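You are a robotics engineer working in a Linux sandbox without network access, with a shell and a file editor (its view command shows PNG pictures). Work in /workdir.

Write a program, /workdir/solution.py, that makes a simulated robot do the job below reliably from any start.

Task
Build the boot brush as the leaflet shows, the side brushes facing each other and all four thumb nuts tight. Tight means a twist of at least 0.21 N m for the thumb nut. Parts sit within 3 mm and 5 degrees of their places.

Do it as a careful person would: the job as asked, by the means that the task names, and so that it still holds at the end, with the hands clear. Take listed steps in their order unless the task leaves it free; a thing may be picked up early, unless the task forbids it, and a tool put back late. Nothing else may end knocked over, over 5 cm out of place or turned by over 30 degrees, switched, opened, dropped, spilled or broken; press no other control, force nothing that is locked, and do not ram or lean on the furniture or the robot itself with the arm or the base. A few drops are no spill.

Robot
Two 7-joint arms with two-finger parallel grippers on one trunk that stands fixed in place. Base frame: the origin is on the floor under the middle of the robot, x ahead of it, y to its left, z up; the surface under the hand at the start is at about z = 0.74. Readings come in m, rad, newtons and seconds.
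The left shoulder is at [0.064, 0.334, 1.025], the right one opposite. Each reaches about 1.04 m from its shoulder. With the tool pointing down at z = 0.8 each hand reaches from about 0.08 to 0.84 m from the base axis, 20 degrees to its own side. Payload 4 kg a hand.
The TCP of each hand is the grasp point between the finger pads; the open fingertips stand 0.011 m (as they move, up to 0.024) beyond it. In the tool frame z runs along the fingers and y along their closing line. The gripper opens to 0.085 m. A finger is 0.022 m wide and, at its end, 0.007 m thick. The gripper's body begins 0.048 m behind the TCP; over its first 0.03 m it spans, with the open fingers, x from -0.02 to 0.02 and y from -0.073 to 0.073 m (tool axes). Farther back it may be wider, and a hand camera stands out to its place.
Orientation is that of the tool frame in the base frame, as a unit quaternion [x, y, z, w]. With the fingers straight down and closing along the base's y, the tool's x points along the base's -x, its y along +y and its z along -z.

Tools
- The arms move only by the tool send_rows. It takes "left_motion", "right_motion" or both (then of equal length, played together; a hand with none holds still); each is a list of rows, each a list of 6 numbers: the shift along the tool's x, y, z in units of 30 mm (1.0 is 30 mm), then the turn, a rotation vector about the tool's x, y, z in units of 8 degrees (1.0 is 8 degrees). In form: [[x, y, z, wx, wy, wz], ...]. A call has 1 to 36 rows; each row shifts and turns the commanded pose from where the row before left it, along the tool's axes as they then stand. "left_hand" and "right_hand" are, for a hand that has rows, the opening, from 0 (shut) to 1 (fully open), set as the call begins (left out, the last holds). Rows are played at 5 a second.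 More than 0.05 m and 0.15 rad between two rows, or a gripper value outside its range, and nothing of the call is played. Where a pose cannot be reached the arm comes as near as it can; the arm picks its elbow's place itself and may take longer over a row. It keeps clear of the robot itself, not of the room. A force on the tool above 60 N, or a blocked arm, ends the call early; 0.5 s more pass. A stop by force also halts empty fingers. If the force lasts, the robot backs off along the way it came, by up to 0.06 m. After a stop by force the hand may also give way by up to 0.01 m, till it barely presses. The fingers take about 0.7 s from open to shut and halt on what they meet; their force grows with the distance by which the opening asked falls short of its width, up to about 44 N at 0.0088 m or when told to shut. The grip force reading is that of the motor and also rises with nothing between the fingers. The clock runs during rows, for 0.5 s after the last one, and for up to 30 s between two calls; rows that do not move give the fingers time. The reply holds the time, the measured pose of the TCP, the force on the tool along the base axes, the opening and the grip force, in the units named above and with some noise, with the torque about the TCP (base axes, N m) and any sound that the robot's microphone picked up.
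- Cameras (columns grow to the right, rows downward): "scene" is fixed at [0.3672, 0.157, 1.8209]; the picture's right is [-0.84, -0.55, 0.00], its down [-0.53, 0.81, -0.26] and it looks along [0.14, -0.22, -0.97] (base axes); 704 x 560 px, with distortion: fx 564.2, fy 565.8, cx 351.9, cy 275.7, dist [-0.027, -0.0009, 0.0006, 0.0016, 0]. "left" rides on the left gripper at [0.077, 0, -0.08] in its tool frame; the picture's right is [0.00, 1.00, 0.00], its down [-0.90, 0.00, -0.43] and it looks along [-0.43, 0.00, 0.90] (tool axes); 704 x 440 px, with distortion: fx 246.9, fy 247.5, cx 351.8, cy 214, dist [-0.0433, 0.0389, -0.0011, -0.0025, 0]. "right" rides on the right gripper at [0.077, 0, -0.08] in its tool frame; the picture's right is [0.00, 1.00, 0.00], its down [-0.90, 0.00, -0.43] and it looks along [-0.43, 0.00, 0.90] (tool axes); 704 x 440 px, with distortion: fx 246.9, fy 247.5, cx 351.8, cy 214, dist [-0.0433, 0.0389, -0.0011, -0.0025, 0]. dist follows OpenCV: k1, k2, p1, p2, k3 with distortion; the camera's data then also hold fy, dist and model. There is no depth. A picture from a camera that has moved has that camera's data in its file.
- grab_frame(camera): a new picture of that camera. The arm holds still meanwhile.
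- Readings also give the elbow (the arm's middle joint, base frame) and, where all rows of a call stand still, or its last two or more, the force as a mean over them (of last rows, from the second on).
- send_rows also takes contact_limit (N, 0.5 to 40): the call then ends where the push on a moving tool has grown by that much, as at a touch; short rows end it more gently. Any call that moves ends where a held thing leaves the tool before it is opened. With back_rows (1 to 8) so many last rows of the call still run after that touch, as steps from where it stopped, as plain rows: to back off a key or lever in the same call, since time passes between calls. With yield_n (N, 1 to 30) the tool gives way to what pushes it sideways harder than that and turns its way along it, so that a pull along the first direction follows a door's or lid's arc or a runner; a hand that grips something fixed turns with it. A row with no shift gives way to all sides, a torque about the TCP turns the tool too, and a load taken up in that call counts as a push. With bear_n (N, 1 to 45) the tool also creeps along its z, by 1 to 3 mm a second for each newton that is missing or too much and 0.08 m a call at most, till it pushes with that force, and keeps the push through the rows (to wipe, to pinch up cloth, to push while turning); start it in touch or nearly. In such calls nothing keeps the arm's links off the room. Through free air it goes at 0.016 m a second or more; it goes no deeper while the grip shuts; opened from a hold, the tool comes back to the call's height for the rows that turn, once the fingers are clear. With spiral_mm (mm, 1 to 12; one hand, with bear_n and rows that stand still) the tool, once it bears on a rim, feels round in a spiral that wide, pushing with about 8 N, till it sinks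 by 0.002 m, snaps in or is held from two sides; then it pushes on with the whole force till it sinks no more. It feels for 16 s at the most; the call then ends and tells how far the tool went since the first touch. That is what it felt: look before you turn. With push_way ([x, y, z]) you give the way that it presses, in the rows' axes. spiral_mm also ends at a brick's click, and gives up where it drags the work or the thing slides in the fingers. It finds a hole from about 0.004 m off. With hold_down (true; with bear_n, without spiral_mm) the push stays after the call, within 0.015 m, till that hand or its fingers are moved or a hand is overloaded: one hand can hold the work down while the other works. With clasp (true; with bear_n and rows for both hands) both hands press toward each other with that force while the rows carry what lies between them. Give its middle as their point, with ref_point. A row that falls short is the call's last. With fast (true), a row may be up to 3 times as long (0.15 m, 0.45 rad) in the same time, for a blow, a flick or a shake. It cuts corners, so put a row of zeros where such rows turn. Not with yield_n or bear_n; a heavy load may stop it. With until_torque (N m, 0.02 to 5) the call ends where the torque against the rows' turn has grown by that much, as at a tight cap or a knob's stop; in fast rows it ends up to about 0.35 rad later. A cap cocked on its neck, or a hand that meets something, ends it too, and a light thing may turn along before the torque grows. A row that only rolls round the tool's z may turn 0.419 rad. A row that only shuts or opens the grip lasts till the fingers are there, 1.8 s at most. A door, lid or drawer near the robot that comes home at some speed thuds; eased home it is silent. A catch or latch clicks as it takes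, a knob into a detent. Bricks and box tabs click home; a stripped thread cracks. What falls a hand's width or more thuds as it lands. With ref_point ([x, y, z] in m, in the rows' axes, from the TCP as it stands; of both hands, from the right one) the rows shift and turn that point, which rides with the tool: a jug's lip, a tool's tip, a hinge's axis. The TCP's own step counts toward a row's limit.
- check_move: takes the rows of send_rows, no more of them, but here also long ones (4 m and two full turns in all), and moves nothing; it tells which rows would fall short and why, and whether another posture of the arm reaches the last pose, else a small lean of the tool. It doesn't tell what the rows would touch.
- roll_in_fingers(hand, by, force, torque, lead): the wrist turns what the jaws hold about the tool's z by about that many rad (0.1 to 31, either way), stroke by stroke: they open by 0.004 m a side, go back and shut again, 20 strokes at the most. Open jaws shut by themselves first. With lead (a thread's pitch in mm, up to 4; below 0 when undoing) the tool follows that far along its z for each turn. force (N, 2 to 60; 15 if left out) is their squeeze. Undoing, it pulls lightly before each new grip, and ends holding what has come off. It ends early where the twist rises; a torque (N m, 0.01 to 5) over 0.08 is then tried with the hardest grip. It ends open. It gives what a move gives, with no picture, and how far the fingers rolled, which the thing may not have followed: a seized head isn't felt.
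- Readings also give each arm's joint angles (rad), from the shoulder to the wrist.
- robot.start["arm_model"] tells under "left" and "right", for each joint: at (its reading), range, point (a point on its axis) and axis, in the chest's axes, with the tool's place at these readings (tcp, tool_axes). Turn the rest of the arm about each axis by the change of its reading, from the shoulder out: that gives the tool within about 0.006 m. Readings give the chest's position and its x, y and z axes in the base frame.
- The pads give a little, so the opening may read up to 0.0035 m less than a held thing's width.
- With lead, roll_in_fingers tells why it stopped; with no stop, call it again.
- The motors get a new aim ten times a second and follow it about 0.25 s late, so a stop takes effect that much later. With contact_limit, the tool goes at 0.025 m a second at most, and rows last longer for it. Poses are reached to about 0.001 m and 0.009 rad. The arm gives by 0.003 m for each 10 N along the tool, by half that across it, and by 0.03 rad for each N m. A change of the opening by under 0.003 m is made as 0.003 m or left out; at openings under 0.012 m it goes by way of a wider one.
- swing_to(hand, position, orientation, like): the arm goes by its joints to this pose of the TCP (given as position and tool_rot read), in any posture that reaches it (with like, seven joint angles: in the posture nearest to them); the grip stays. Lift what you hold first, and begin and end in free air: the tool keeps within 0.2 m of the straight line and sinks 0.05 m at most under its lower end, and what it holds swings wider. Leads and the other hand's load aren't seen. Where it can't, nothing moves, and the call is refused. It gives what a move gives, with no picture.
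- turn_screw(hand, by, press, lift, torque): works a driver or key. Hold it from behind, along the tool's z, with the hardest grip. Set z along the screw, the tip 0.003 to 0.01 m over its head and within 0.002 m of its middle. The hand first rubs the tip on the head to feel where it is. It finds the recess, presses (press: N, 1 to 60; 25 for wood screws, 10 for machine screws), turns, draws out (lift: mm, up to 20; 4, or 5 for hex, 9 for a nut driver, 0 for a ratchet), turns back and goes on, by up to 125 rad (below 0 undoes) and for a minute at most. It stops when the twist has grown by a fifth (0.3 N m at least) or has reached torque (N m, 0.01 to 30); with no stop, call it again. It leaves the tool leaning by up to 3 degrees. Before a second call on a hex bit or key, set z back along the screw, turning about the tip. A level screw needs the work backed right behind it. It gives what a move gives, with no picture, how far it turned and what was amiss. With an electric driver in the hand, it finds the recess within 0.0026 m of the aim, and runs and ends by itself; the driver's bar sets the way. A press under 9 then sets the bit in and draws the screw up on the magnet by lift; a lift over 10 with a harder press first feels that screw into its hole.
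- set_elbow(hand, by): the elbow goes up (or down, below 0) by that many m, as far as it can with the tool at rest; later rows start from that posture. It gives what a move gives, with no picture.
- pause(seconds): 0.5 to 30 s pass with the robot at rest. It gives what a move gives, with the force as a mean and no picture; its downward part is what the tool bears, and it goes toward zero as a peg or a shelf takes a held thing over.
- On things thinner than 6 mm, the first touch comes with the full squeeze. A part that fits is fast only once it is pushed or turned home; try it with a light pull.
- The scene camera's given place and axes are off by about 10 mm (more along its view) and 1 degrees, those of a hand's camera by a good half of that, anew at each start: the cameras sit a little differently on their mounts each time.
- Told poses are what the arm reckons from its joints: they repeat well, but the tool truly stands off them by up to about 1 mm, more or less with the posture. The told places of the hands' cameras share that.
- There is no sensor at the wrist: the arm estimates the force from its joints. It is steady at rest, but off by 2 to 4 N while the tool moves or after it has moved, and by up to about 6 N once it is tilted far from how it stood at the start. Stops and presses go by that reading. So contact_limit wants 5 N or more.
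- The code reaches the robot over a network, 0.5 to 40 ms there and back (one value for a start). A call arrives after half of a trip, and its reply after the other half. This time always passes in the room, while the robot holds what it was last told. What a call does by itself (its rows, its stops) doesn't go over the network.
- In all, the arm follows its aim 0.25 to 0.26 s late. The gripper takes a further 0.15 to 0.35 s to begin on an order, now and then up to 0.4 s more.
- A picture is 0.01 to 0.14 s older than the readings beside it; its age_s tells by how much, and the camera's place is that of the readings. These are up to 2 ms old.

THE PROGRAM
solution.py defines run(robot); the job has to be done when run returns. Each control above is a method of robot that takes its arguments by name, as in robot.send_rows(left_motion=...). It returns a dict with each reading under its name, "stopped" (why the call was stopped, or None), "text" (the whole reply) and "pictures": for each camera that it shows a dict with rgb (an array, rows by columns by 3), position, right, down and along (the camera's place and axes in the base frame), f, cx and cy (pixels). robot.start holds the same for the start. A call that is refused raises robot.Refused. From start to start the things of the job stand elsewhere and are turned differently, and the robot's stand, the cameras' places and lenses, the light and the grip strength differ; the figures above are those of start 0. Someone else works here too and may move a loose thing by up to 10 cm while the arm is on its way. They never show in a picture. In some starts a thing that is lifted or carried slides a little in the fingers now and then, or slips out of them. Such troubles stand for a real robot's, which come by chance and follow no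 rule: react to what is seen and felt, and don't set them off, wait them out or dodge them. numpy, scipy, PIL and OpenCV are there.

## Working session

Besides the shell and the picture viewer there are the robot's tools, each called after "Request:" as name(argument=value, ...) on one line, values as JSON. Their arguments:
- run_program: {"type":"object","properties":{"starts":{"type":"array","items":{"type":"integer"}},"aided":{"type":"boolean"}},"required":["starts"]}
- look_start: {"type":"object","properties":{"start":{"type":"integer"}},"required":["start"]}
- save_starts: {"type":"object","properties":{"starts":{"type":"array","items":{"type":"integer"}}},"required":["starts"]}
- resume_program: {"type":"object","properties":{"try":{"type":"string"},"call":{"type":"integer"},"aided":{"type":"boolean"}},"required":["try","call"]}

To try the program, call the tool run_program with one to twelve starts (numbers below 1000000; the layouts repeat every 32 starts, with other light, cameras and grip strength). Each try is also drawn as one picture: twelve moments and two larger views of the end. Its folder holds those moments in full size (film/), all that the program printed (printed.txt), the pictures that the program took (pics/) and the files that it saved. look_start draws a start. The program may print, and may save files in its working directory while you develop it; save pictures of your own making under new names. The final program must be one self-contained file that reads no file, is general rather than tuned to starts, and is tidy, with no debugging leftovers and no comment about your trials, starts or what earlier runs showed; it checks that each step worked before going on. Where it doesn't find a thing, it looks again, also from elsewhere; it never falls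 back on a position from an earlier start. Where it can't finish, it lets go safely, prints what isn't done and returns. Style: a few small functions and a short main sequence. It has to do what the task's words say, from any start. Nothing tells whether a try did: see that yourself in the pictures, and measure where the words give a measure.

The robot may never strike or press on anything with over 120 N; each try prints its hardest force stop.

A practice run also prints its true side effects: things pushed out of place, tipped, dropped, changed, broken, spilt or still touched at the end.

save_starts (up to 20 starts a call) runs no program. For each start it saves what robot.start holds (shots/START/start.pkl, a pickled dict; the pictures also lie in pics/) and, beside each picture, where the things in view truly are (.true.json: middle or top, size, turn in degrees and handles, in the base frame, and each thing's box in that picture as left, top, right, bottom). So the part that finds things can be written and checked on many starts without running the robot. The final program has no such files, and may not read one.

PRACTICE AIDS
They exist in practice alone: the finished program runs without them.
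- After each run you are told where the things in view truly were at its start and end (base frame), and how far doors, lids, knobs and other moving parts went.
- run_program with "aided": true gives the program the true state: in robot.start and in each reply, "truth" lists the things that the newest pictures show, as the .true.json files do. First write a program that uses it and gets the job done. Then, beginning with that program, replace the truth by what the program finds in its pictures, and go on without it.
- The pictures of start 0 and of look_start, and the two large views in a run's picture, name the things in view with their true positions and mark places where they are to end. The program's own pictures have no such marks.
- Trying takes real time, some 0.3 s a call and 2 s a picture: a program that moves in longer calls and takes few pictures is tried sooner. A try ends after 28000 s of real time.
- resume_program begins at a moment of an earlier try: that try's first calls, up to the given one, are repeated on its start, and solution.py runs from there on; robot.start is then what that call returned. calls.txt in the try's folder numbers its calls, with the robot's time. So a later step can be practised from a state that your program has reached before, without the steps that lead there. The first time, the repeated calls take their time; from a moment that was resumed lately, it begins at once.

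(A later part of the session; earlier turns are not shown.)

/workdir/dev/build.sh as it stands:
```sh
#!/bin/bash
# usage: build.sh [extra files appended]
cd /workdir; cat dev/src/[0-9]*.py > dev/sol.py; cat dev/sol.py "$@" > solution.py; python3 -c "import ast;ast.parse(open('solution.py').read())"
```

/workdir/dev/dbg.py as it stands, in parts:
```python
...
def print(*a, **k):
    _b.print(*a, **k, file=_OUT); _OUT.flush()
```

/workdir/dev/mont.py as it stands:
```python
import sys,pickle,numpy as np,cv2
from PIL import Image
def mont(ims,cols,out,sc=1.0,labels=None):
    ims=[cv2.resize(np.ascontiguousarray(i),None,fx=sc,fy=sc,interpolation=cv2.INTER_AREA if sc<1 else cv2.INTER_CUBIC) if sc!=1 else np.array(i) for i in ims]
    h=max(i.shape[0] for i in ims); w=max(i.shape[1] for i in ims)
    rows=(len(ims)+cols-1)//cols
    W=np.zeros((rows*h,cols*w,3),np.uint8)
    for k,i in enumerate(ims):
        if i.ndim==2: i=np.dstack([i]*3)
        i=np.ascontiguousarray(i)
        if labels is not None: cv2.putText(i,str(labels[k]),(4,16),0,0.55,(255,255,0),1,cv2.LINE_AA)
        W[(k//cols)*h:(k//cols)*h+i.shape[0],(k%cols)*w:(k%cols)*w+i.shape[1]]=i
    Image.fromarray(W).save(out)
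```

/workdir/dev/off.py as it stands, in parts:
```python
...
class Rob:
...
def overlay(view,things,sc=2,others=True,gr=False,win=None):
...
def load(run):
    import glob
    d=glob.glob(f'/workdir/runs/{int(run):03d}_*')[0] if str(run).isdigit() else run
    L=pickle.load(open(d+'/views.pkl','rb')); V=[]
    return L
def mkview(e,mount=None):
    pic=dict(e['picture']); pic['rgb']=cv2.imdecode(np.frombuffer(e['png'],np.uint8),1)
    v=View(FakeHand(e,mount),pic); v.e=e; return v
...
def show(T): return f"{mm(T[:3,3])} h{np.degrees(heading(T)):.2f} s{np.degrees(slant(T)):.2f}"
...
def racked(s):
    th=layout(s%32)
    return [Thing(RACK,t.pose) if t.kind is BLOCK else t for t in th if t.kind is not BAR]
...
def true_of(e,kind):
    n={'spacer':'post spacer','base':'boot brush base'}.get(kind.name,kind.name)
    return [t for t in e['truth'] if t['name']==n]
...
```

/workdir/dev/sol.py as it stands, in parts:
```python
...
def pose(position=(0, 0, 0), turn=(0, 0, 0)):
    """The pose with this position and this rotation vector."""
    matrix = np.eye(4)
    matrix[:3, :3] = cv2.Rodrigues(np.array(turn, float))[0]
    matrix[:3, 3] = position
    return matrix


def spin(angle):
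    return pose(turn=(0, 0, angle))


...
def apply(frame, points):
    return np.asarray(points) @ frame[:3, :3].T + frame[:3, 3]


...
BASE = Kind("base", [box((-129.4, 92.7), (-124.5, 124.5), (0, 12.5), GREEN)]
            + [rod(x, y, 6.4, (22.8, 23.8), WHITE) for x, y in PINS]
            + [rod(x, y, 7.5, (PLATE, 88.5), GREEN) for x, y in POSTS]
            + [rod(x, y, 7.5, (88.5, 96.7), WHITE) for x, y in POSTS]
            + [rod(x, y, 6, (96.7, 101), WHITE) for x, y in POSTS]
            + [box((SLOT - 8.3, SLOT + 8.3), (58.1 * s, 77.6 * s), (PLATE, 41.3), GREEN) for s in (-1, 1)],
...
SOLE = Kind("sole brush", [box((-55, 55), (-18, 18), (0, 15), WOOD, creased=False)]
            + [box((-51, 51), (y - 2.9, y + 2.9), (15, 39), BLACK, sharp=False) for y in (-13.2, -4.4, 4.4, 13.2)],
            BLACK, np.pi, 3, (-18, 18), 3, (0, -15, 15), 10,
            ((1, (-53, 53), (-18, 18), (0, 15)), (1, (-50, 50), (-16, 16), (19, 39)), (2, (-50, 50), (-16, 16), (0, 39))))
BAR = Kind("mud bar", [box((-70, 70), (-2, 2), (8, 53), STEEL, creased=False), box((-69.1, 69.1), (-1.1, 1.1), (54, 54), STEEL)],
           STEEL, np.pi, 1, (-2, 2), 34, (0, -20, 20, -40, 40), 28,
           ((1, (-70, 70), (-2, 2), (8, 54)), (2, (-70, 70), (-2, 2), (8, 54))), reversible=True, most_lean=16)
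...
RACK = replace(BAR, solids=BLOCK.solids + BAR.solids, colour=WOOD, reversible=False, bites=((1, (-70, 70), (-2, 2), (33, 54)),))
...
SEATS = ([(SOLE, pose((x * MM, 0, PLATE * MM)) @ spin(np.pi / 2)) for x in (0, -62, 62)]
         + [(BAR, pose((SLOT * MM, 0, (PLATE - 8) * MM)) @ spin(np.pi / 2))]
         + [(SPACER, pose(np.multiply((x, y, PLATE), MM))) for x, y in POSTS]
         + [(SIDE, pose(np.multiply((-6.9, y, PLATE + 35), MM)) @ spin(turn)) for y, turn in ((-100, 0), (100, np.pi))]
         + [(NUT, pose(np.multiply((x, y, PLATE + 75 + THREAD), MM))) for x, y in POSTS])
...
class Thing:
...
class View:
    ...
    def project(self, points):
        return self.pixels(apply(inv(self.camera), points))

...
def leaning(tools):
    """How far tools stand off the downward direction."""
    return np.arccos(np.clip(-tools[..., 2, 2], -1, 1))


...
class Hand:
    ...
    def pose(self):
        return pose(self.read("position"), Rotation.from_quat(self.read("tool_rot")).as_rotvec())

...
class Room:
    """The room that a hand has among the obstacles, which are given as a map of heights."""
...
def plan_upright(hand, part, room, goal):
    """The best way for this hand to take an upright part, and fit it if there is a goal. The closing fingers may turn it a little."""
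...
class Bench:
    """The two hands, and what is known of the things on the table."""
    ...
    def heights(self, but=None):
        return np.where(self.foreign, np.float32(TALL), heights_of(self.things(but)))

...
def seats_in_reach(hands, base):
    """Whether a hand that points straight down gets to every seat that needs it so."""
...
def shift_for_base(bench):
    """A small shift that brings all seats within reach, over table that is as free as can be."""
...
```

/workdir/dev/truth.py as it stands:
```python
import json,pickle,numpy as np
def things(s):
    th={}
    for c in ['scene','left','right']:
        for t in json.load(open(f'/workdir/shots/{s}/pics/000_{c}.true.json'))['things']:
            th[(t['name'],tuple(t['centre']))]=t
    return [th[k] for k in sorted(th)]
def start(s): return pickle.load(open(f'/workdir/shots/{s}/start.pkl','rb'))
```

View /workdir/dev/o.png

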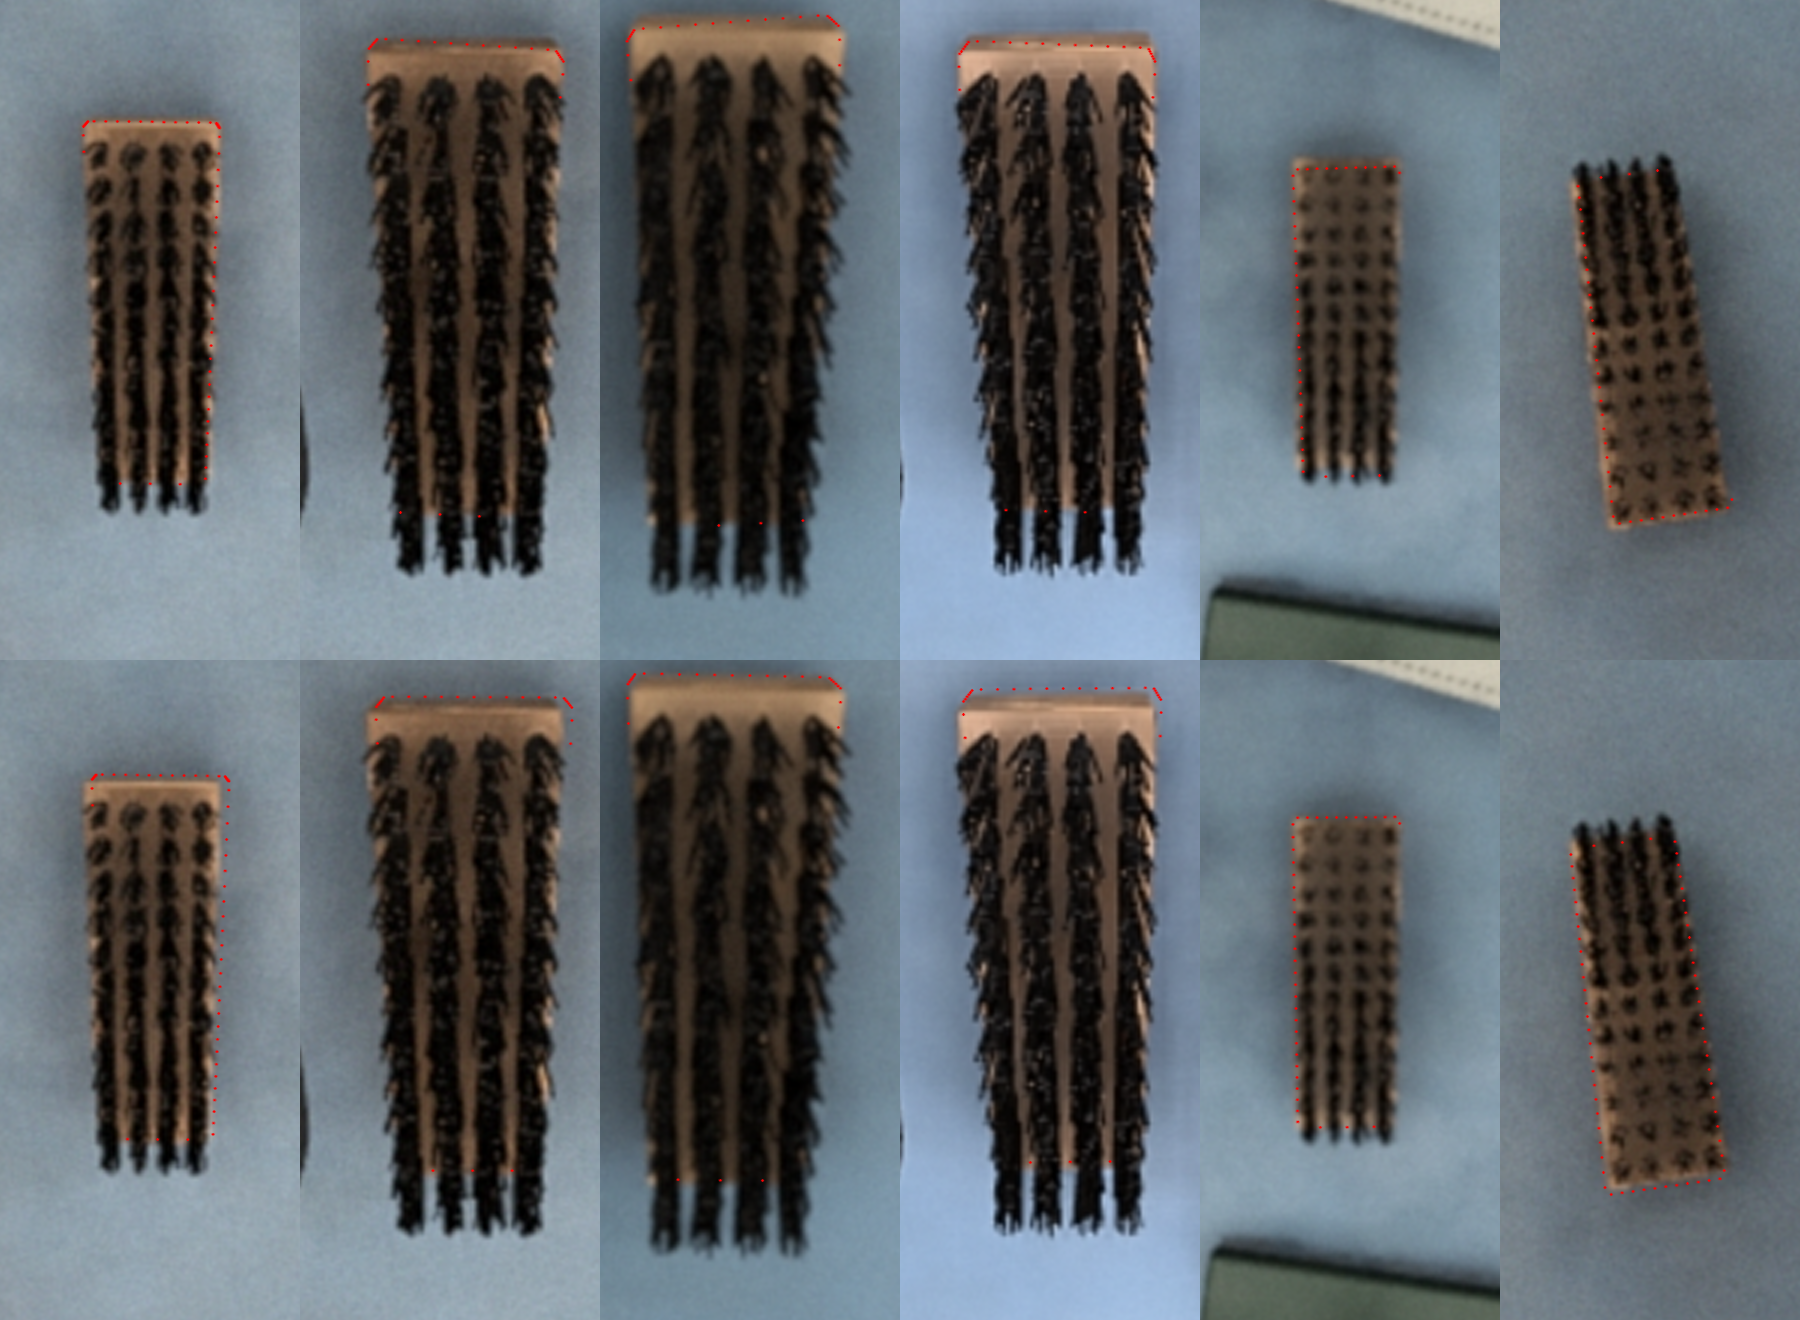

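```bash
cd /workdir; cat > dev/t3.py <<'E'
import re,glob,sys,numpy as np,collections
S=collections.defaultdict(list)
for f in sorted(sum([glob.glob(f'/workdir/runs/{r}_*/log.txt') for r in sys.argv[1:]],[])):
    cur=None
    for l in open(f):
        m=re.match(r"== \d+ (.*)",l)
        if m: cur=[]; S[m[1].replace(' (fitted)','')].append((f.split('start')[1][:-8],cur))
        m=re.match(r"  press_down .* above (\S+)",l)
        if m: cur.append(float(m[1]))
for k in S:
    a=[(s,x) for s,x in S[k] if x]
    one=np.array([x[0] for s,x in a if len(x)==1])
    print(k,len(a),'single: min %.1f med %.1f max %.1f'%(one.min(),np.median(one),one.max()),[(s,x) for s,x in a if len(x)>1])
E
python3 dev/t3.py 024; cat > dev/t4.py <<'E'
from off import *
import sol
from dataclasses import replace
for s in (1,8,22,24):
    st=start(s); b=Bench(Rob(st)); th=racked(s); b.base=[t for t in th if t.kind is BASE][0]; b.loose=[t for t in th if t.kind is not BASE and t.kind is not SOLE]
    b.table[:]=True
    if not seats_in_reach(b.hands,b.base.pose): b.base.pose=pose(shift_for_base(b))@b.base.pose
    b.fitted={n:Thing(*SEATS[n]) for n in range(3)}
    part=[t for t in b.loose if t.kind is RACK][0]; room=Room(b.heights(but=part))
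    print(s,'rack',show(part.pose),'seat',show(b.base.pose@SEATS[3][1]))
    for ml in (16,26,36,56):
        RACK.most_lean=ml
        for h in b.hands:
            p=plan_upright(h,part,room,b.base.pose@SEATS[3][1])
            if p: print('  ',ml,h.side,round(np.degrees(leaning(p.grip))),round(p.cost,2))
    for h in b.hands:
        p=plan_upright(h,part,room,None); print('   take only',h.side,p and round(np.degrees(leaning(p.grip))), ' fits', plan_upright(h,Thing(BAR,b.base.pose@SEATS[3][1]),room,None) is not None)
E
cd dev; bash build.sh; python3 t4.py
```

```text
sole brush 36 single: min -6.2 med -0.2 max 2.7 []
mud bar 11 single: min -0.9 med 0.1 max 2.0 []
spacer 44 single: min -3.7 med 0.1 max 1.6 [('261', [87.8, 0.7]), ('262', [87.7, 75.7, 76.2, 76.3])]
side brush 22 single: min -1.5 med -0.5 max 0.1 []
thumb nut 42 single: min -1.4 med 0.0 max 2.4 [('262', [3.3, 1.3])]
1 rack [822. 322. 740.] h-102.00 s0.00 seat [547.39 138.2  745.7 ] h10.00 s0.00
   26 left 25 2.32
   36 left 35 1.73
   56 left 35 1.73
   take only left 35  fits True
   take only right None  fits True
8 rack [873. 227. 740.] h-71.00 s0.00 seat [696.57  35.94 745.7 ] h-84.00 s0.00
   36 left 35 2.54
   56 left 45 2.08
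   take only left 45  fits True
   take only right None  fits True
22 rack [809. 229. 740.] h-106.00 s0.00 seat [ 514.01 -124.52  745.7 ] h-177.00 s0.00
   26 left 25 2.28
   36 left 35 2.15
   56 left 45 2.05
   take only left 45  fits True
   take only right 55  fits True
24 rack [814. 239. 740.] h-101.00 s0.00 seat [ 556.78 -227.14  745.7 ] h90.00 s0.00
   36 left 35 2.63
   56 left 35 2.63
   56 right 45 4.0
   take only left 35  fits True
   take only right 55  fits True
```

```bash
cd /workdir; grep -h -E "approach.*mud bar" runs/0*/log.txt | grep -v "lean 0" | cut -c1-200 | head -20; grep -l -E "approach.*mud bar.*lean [1-9]" runs/0*/log.txt
```

```text
  approach [v34 cpu0.6] left mud bar at [776.18 347.44 740.  ] h62.13 s0.00 lean 15 off [-4.72  0.   61.21] seating True goal [433.49  97.98 745.7 ] h89.85 s0.00 cost 0.20 true-est [-0.18  0.56  0.  ]
  approach [v36 cpu0.7] left mud bar at [691.3  282.95 740.  ] h119.84 s0.00 lean 15 off [ 4.72  0.   61.21] seating True goal [711.62  43.78 745.7 ] h95.82 s0.00 cost 0.19 true-est [-0.3  -0.95  0.  
  approach [v31 cpu0.7] left mud bar at [743.87 146.72 740.  ] h91.18 s0.00 lean 15 off [-4.72 -0.   61.21] seating True goal [ 534.2  -190.41  745.7 ] h-17.31 s0.00 cost 0.37 true-est [0.13 0.28 0.  
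  approach SETBACK the mud bar is not where it was
  approach SETBACK the mud bar is not where it was
  approach SETBACK the mud bar is not where it was
  approach SETBACK the mud bar is not where it was
  approach SETBACK the mud bar is not where it was
  approach SETBACK the mud bar is not where it was
  approach SETBACK the mud bar is not where it was
  approach SETBACK the mud bar is not where it was
  approach [v34 cpu0.6] left mud bar at [822.38 321.65 740.  ] h78.36 s0.00 lean 35 off [-9.55 -0.   60.97] seating True goal [560.07 136.71 745.7 ] h-170.66 s0.00 cost 1.92 true-est [-0.38  0.35  0. 
  approach [v32 cpu0.8] left mud bar at [815.16 185.27 740.  ] h120.49 s0.00 lean 25 off [-7.7  -0.   61.51] seating True goal [503.1  -49.71 745.7 ] h-89.78 s0.00 cost 0.38 true-est [-0.16 -0.27  0. 
  approach [v38 cpu0.6] left mud bar at [872.65 226.75 740.  ] h109.37 s0.00 lean 45 off [-12.89  -0.    59.62] seating True goal [704.5   30.78 745.7 ] h-81.48 s0.00 cost 1.97 true-est [0.35 0.25 0. 
  approach [v33 cpu0.8] left mud bar at [743.48 145.4  740.  ] h90.81 s0.00 lean 15 off [ 4.72  0.   61.21] seating True goal [ 532.38 -191.29  745.7 ] h162.58 s0.00 cost 0.40 true-est [0.52 1.6  0.  
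  approach [v36 cpu0.9] left mud bar at [808.62 229.6  740.  ] h74.17 s0.00 lean 25 off [-12.3    0.    61.51] seating True goal [ 514.63 -123.86  745.7 ] h-176.92 s0.00 cost 2.50 true-est [ 0.38 -0.6
  approach [v34 cpu0.8] left mud bar at [792.69 327.81 740.  ] h60.29 s0.00 lean 15 off [-4.72  0.   61.21] seating True goal [500.63  50.19 745.7 ] h89.24 s0.00 cost 0.28 true-est [0.31 0.19 0.  ] ya
  approach [v38 cpu0.7] left mud bar at [822.06 322.5  740.  ] h78.48 s0.00 lean 45/45 off [12.89 -0.   59.62] w4+8 goal None cost 1.97 true-est [-0.06 -0.5   0.  ] yaw -102.0 tilt 0
  approach [v32 cpu1.0] left mud bar at [814.87 184.86 740.  ] h120.28 s0.00 lean 15/15 off [-4.72 -0.   61.21] w4+8 goal [502.07 -50.2  745.7 ] h-89.91 s0.00 cost 0.42 true-est [0.13 0.14 0.  ] yaw -
  approach [v35 cpu1.1] left mud bar at [771.3  194.46 740.  ] h111.98 s0.00 lean 15/15 off [-4.72 -0.   61.21] w4+8 goal [542.37  56.33 745.7 ] h6.07 s0.00 cost 0.23 true-est [ 0.7  -0.46  0.  ] yaw 
runs/021_start204/log.txt
runs/021_start205/log.txt
runs/021_start207/log.txt
runs/023_start225/log.txt
runs/023_start227/log.txt
runs/023_start232/log.txt
runs/023_start239/log.txt
runs/023_start246/log.txt
runs/023_start251/log.txt
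runs/024_start257/log.txt
runs/024_start259/log.txt
runs/024_start260/log.txt
runs/024_start264/log.txt
runs/024_start269/log.txt
runs/024_start278/log.txt
runs/024_start280/log.txt
```

```bash
cd /workdir; for s in 225 227 232 246; do echo "--- $s"; n=$(grep -n -E "approach.*mud bar.*lean [1-9]" runs/023_start$s/log.txt | head -1 | cut -d: -f1); sed -n "$n,$((n+26))p" runs/023_start$s/log.txt | cut -c1-210 | awk '/^== /{exit} {print}'; done
```

```text
--- 225
  approach [v34 cpu0.6] left mud bar at [822.38 321.65 740.  ] h78.36 s0.00 lean 35 off [-9.55 -0.   60.97] seating True goal [560.07 136.71 745.7 ] h-170.66 s0.00 cost 1.92 true-est [-0.38  0.35  0.  ] yaw -10
    #106 t230 l 2  p[822.7 331.4 850.7] w20.1 F[ 0.9 -1.2  0. ]     
    #107 t233 l 3 {'contact_limit': 10} p[823.4 331.3 801.2] w20.1 F[ 0.4 -0.6  0.6]     
    #108 t235 l 5 {'left_hand': 0.0} p[823.5 331.3 801.3] w4.2 F[ 0.5 -0.8  0.6]     
    #109 t240 l 20  p[569.2 137.9 909.5] w4.2 F[-0.3 -1.7 -2.2]     
  check_load [v35 cpu0.0] mud bar slid(tool axes) [ 8.52  0.   -5.97] [-0.  0.  0.] edges 0.69 true-est [11.41  2.54 -3.5 ] yaw -170.0 tilt 3
  refit_base [v35 cpu0.0] seat moved [ 0.22 -0.46 -0.33] [-0.01 -0.   -0.  ] edges 0.87
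    #111 t242 l 6  p[579.9 140.4 844.1] w4.2 F[-0.1 -0.5 -2.7]     
  check_load [v36 cpu0.0] mud bar slid(tool axes) [-0. -0.  0.] [0. 0. 0.] edges 0.87 true-est [11.88  2.81 -3.19] yaw -171.0 tilt 3
  refit_base [v36 cpu0.0] seat moved [ 0.   -0.02  0.01] [ 0.02 -0.02  0.06] edges 0.9
    #113 t243 l 2  p[579.6 141.3 842.7] w4.2 F[-1.1 -0.2 -2.8]     
    #114 t245 l 17 {'contact_limit': 16} p[579.6 139.7 828.5] w4.2 F[ 0.9 -2.1 -2.9] STOP stopped in row 9 (left hand): the force on the too    
  press_down [v36 cpu0.0] above 22.2
    #116 t264 l 5 {'bear_n': 12, 'spiral_mm': 4} p[581.8 136.4 827.5] w4.2 F[1.8 1.6 6. ]     
    #117 t265 l 12 {'contact_limit': 16} p[580.7 136.1 827.4] w4.2 F[ 0.6  1.8 -0.2] STOP stopped in row 5 (left hand): the force on the too    
  press_down [v36 cpu0.0] above 21.2
    #119 t267 l 2  p[579.3 139.  845.3] w4.2 F[ 0.4 -0.4 -4.4]     
  check_load [v37 cpu0.0] mud bar slid(tool axes) [-9.99 -0.    7.  ] [0. 0. 0.] edges 0.9 true-est [ 2.36  1.26 -5.33] yaw -171.0 tilt 13
  refit_base [v37 cpu0.0] seat moved [-0.03  0.    0.13] [-0.04  0.02 -0.02] edges 0.84
    #121 t268 l 2  p[567.9 138.9 842.9] w4.2 F[-0.6 -0.2 -3.5]     
    #122 t271 l 17 {'contact_limit': 16} p[568.5 138.5 825.2] w4.2 F[ 0.4  0.1 -1.8] STOP stopped in row 10 (left hand): the force on the to    
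  press_down [v37 cpu0.0] above 18.9
    #124 t289 l 5 {'bear_n': 12, 'spiral_mm': 4} p[570.8 136.2 825.3] w4.6 F[3.2 9.  6.8]     
    #125 t291 l 11 {'contact_limit': 16} p[570.5 137.1 823.9] w4.2 F[-1.5 -0.8 -0.8] STOP stopped in row 5 (left hand): the force on the too    
  press_down [v37 cpu0.0] above 17.4
    #127 t293 l 2  p[567.8 137.5 845.7] w4.2 F[ 0.  -2.  -3.1]     
  check_load [v38 cpu0.0] mud bar slid(tool axes) [-0.49 -0.    0.34] [ 0. -0.  0.] edges 0.84 true-est [ 0.34  0.65 -2.75] yaw -171.0 tilt 11
--- 227
  approach [v32 cpu0.8] left mud bar at [815.16 185.27 740.  ] h120.49 s0.00 lean 25 off [-7.7  -0.   61.51] seating True goal [503.1  -49.71 745.7 ] h-89.78 s0.00 cost 0.38 true-est [-0.16 -0.27  0.  ] yaw -60
    #98 t209 l 2  p[811.5 191.7 852. ] w19.6 F[-2.8  0.6  2.5]     
    #99 t212 l 3 {'contact_limit': 10} p[811.7 191.9 801.3] w19.6 F[-1.3 -1.1  1.7]     
    #100 t214 l 5 {'left_hand': 0.0} p[811.7 192.  801.3] w4.1 F[-1.8 -0.7  1.9]     
    #101 t217 l 15  p[670.6  85.  910.7] w4.1 F[-2.  -1.1 -2.4]     
    #102 t220 l 11 {'left_hand': 0.142} p[628.6  56.4 918. ] w12.0 F[-1.1  0.3  0.8]     
FALLEN mud bar [672.72  78.49 849.09] h-73.17 s0.81 base [617.1  -49.26 740.  ] h0.22 s0.00
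    #103 t221 l 2  p[628.4  56.7 938.3] w12.0 F[-2.3 -1.1  0.6]     
    #104 t226 l 20 {'left_hand': 1.0} p[663.3  77.6 890. ] w85.3 F[-0.9 -1.   0.2]     
    #106 t230 l 15 {'left_hand': 1.0} p[672.8  67.4 889.1] w85.3 F[-1.2 -1.1  1.6]     
    #108 t234 l 15 {'left_hand': 1.0} p[682.2  79.  890.7] w85.3 F[-2.1  0.   0.9]     
    #110 t238 l 15 {'left_hand': 1.0} p[672.8  87.2 889.4] w85.3 F[0.1 1.  2.1]     
    #112 t242 l 18  p[ 481.3  530.7 1051.6] w85.3 F[-1.5 -0.9  1.1]     
    #113 t247 r 21 {'right_hand': 1.0} p[651.2  54.  890.1] w85.3 F[-1.1  0.2  0.7]     
   now [{'name': 'mud bar', 'centre': [0.649, 0.067, 0.808], 'size': [0.14, 0.004, 0.046], 'yaw': -70.0, 'tilt': 23, 'foot_top_z': [0.78, 0.837]}] [-23.78 -11.06 -72.08]
  choose_plan [v37 cpu0.3] right spacer at [ 498.04 -472.62  740.  ] h0.00 s0.00 lean 0 off [-0.    0.   46.97] seating True goal [ 550.59 -149.52  753.7 ] h135.22 s0.00 cost 0.20
    #115 t252 r 19 {'right_hand': 1.0} p[ 496.  -471.5  882.2] w85.3 F[-0.6 -0.8 -0.7]     
  observe [v38 cpu0.2] 11
    #117 t255 r 5 {'right_hand': 0.447} p[ 496.1 -471.4  882.2] w38.4 F[-0.6 -1.  -0.7]     
    #118 t256 r 3 {'right_hand': 0.447} p[ 498.6 -473.1  836.7] w38.4 F[-1.  -1.  -0.1]     
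  observe [v39 cpu0.1] 11
  approach [v39 cpu0.8] right spacer at [ 498.42 -472.42  740.  ] h0.00 s0.00 lean 0 off [-0.    0.   46.97] seating True goal [ 550.59 -149.52  753.7 ] h135.22 s0.00 cost 0.20 true-est [-0.42  0.42 -0.2 ] yaw 
    #120 t257 r 2  p[ 498.3 -472.6  837.1] w38.4 F[-0.3 -1.4  0.4]     
    #121 t260 r 3 {'contact_limit': 10} p[ 498.5 -472.2  787.1] w38.4 F[-1.3 -2.6  2.5]     
    #122 t262 r 5 {'right_hand': 0.0} p[ 498.5 -472.2  787.1] w22.0 F[-1.4 -2.6  2.4]     
    #123 t267 r 22  p[ 542.6 -198.3  903.2] w22.0 F[ 0.5 -1.8  0.1]     
    #124 t270 r 11 {'right_hand': 0.353} p[ 550.1 -150.3  903.5] w30.0 F[-0.1 -2.   1.2]     
--- 232
  approach [v38 cpu0.6] left mud bar at [872.65 226.75 740.  ] h109.37 s0.00 lean 45 off [-12.89  -0.    59.62] seating True goal [704.5   30.78 745.7 ] h-81.48 s0.00 cost 1.97 true-est [0.35 0.25 0.  ] yaw -71
    #122 t264 l 2  p[866.9 238.4 849.5] w20.4 F[-1.7  1.1 -2.9]     
    #123 t267 l 3 {'contact_limit': 10} p[866.6 238.1 799.5] w20.4 F[-1.7 -0.2 -2.3]     
    #124 t269 l 5 {'left_hand': 0.0} p[866.9 238.2 800.6] w4.0 F[-0.9 -0.5 -0.6]     
    #125 t274 l 23  p[703.4  42.6 907.2] w4.0 F[-1.2  2.7 -3.1]     
  check_load [v39 cpu0.0] mud bar slid(tool axes) [ 4.53 -0.    4.53] [ 0. -0.  0.] edges 0.96 true-est [-1.22  6.48 -0.58] yaw -81.0 tilt 0
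  refit_base [v39 cpu0.0] seat moved [-0.22 -0.05  0.52] [-0.01 -0.01  0.21] edges 0.85
    #127 t276 l 4  p[701.5  49.7 844.4] w4.0 F[-1.6  0.5 -2.9]     
  check_load [v40 cpu0.0] mud bar slid(tool axes) [-0.14  0.   -0.14] [ 0. -0.  0.] edges 0.85 true-est [-1.28  7.16 -0.77] yaw -81.0 tilt 0
  refit_base [v40 cpu0.0] seat moved [ 0.31 -0.3  -0.34] [-0.01  0.07 -0.02] edges 0.85
    #129 t277 l 2  p[701.5  49.7 842.1] w4.0 F[-2.4  0.8 -3.5]     
    #130 t280 l 17 {'contact_limit': 16} p[701.7  48.5 819.5] w4.0 F[-0.1  0.3  1.4] STOP stopped in row 13 (left hand): the force on the to    
  press_down [v40 cpu0.0] above 14.4
    #132 t288 l 5 {'bear_n': 12, 'spiral_mm': 4} p[698.3  52.8 819.9] w4.0 F[ 0.3  0.2 -1.5] STOP stopped in row 5 (left hand): it sank and bears ag    
    #134 t291 l 10 {'contact_limit': 16} p[698.4  52.9 819.9] w4.0 F[-1.   1.7 -1.7] STOP stopped in row 6 (left hand): the force on the too    
  press_down [v40 cpu0.0] above 14.3
    #136 t294 l 3  p[701.   49.2 844. ] w4.0 F[-1.3  1.5 -2.9]     
  check_load [v41 cpu0.0] mud bar slid(tool axes) [ 7.5 -0.   7.5] [ 0. -0.  0.] edges 0.85 true-est [-2.48 19.93  0.84] yaw -82.0 tilt 15
  refit_base [v41 cpu0.0] seat moved [-0.09  0.21 -0.01] [-0.02 -0.   -0.01] edges 0.85
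    #138 t295 l 2  p[700.   59.9 841.8] w4.0 F[ 0.7  1.6 -3.6]     
    #139 t298 l 17 {'contact_limit': 16} p[699.5  60.3 820.3] w4.0 F[-1.4  0.4 -3.5] STOP stopped in row 13 (left hand): the force on the to    
  press_down [v41 cpu0.0] above 15.1
    #141 t316 l 5 {'bear_n': 12, 'spiral_mm': 4} p[701.9  65.3 819.6] w4.0 F[-6.7  0.5  6.2]     
    #142 t319 l 10 {'contact_limit': 16} p[702.4  64.1 808.8] w4.0 F[-3.3  1.   0.3] STOP stopped in row 9 (left hand): the force on the too    
  press_down [v41 cpu0.0] above 3.3
    #144 t323 l 5 {'left_hand': 0.141} p[702.1  65.5 808.8] w12.0 F[-0.9  1.1 -1.5]     
    #145 t324 l 3  p[703.1  65.8 881.9] w12.0 F[-0.4  0.4 -1. ]     
--- 246
  approach [v36 cpu0.9] left mud bar at [808.62 229.6  740.  ] h74.17 s0.00 lean 25 off [-12.3    0.    61.51] seating True goal [ 514.63 -123.86  745.7 ] h-176.92 s0.00 cost 2.50 true-est [ 0.38 -0.6   0.  ] y
    #106 t235 l 2  p[810.  242.2 851.4] w20.1 F[-0.8 -0.4 -0.5]     
    #107 t238 l 3 {'contact_limit': 10} p[809.6 242.1 802.5] w20.1 F[-0.3  0.4 -0.2]     
    #108 t240 l 5 {'left_hand': 0.0} p[809.6 242.1 802.6] w4.2 F[-0.6  0.2  0.6]     
    #109 t244 l 17  p[691.9 106.  948.5] w4.2 F[-0.6  0.7 -2.7]     
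    #110 t247 l 11 {'left_hand': 0.144} p[665.9  65.4 930.4] w12.2 F[-0.4  0.9 -0.5]     
FALLEN mud bar [679.56  96.59 887.72] h-142.96 s3.02 base [508.51 -10.02 740.  ] h93.08 s0.00
    #111 t248 l 2  p[665.6  65.  950.5] w12.2 F[ 0.7  0.5 -0.4]     
    #112 t256 l 34 {'left_hand': 1.0} p[670.6  97.8 889.4] w85.1 F[ 1.4 -1.3  1. ]     
    #114 t260 l 15 {'left_hand': 1.0} p[681.   87.8 890.7] w85.1 F[ 0.1 -1.  -0.2]     
    #116 t264 l 16 {'left_hand': 1.0} p[690.5  97.6 890.4] w85.1 F[ 0.3 -0.9  0.7]     
    #118 t268 l 16 {'left_hand': 1.0} p[680.9 107.6 889.7] w85.1 F[ 0.3 -0.4  1.3]     
    #120 t272 l 17  p[ 479.4  529.5 1051.7] w85.1 F[-1.2 -1.   0.2]     
    #121 t277 r 21 {'right_hand': 1.0} p[641.6  72.1 890.6] w85.1 F[ 0.9 -0.8 -0.3]     
    #123 t280 r 15 {'right_hand': 1.0} p[635.7  77.7 889.5] w85.1 F[ 1.  -0.6 -0.3]     
   now [{'name': 'mud bar', 'centre': [0.684, 0.048, 0.75], 'size': [0.14, 0.004, 0.046], 'yaw': -148.0, 'tilt': 93, 'foot_top_z': [0.74, 0.76]}] [   3.16  -49.61 -168.68]
  choose_plan [v42 cpu0.4] left spacer at [ 401.07 -249.14  740.  ] h0.00 s0.00 lean 0 off [-0.    0.   46.97] seating True goal [611.96 -71.46 753.7 ] h138.08 s0.00 cost 0.19
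    #125 t286 r 22  p[ 479.5 -530.  1049.4] w85.1 F[0.3 0.3 1.3]     
    #126 t292 l 26 {'left_hand': 1.0} p[ 402.1 -249.5  883.3] w85.1 F[ 0.1 -0.4  0. ]     
  observe [v43 cpu0.3] 11
    #128 t295 l 5 {'left_hand': 0.447} p[ 402.2 -249.3  883.6] w38.0 F[ 0.1 -0.3  0. ]     
    #129 t297 l 8 {'left_hand': 0.447} p[ 402.8 -249.5  836.9] w38.0 F[ 0.2 -1.1  1.2]     
  observe [v44 cpu0.1] 11
  approach [v44 cpu0.9] left spacer at [ 402.11 -249.31  740.  ] h0.00 s0.00 lean 0 off [-0.    0.   46.97] seating True goal [611.96 -71.46 753.7 ] h123.08 s0.00 cost 0.15 true-est [-0.11  0.31 -0.2 ] yaw 150.
    #131 t298 l 3  p[ 401.4 -249.7  836.8] w38.0 F[ 0.3 -1.   0.2]     
    #132 t301 l 3 {'contact_limit': 10} p[ 402.1 -248.4  787. ] w38.0 F[-0.2 -0.6  2.1]     
    #133 t303 l 5 {'left_hand': 0.0} p[ 402.1 -248.5  787. ] w21.3 F[-0.1 -0.7  2. ]     
```

```bash
cd /workdir; sed -i 's/print(k,len(a)/if len(a): print(k,len(a)/' dev/t3.py; grep -h "^== " runs/021_start204/log.txt | head -3; python3 - <<'E'
import re,glob,collections
S=collections.defaultdict(list)
for f in sorted(glob.glob('/workdir/runs/02[1-3]_*/log.txt')):
    cur=None
    for l in open(f):
        m=re.match(r"  approach \[.*?\] (left|right) (.*?) at",l)
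        if m: cur=[]; S[m[2]].append((f.split('start')[1][:-8],cur))
        m=re.match(r"  press_down .* above (\S+)",l)
        if m: cur.append(float(m[1]))
for k in S:
    a=[(s,x) for s,x in S[k] if x]
    print(k,len(a),[(s,x) for s,x in a if len(x)>1])
E
```

```text
== sole brush [ 0.   0.  13.7]
== sole brush [-62.    0.   13.7]
== sole brush [62.   0.  13.7]
sole brush 51 [('215', [10.1, 9.5, 9.9, 9.1, 9.3, 8.7, 1.8])]
mud bar 9 [('225', [22.2, 21.2, 18.9, 17.4, 17.6, 17.1, 34.8, 15.3]), ('232', [14.4, 14.3, 15.1, 3.3])]
spacer 28 []
side brush 9 []
thumb nut 9 [('215', [10.7, 6.3])]
```

```bash
cd /workdir; cat > dev/t1.py <<'E'
from off import *
L=pickle.load(open('/workdir/runs/024_start280/views.pkl','rb'))
ims=[]
f=spin(np.radians(60.2))@pose(turn=(np.pi/2,0,0)); f[:3,3]=np.array([0.537,0.130,0.742])-apply(f,BAR.middle)
for k in (52,60,55,56,57,58):
    v=mkview(L[k]); c=v.project(apply(f,BAR.middle)[None])[0]
    ims.append(overlay(v,[Thing(BAR,f)],3,win=(c,(300,330))))
cv2.imwrite('/workdir/dev/o.png',np.vstack([np.hstack(ims[i:i+3]) for i in (0,3)])[...,::-1])
print(true_of(L[60],BAR))
E
cd dev; python3 t1.py
```

```text
[{'name': 'mud bar', 'centre': [0.537, 0.13, 0.742], 'size': [0.14, 0.004, 0.046], 'yaw': -120.0, 'tilt': 90, 'foot_top_z': [0.74, 0.744]}]
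```

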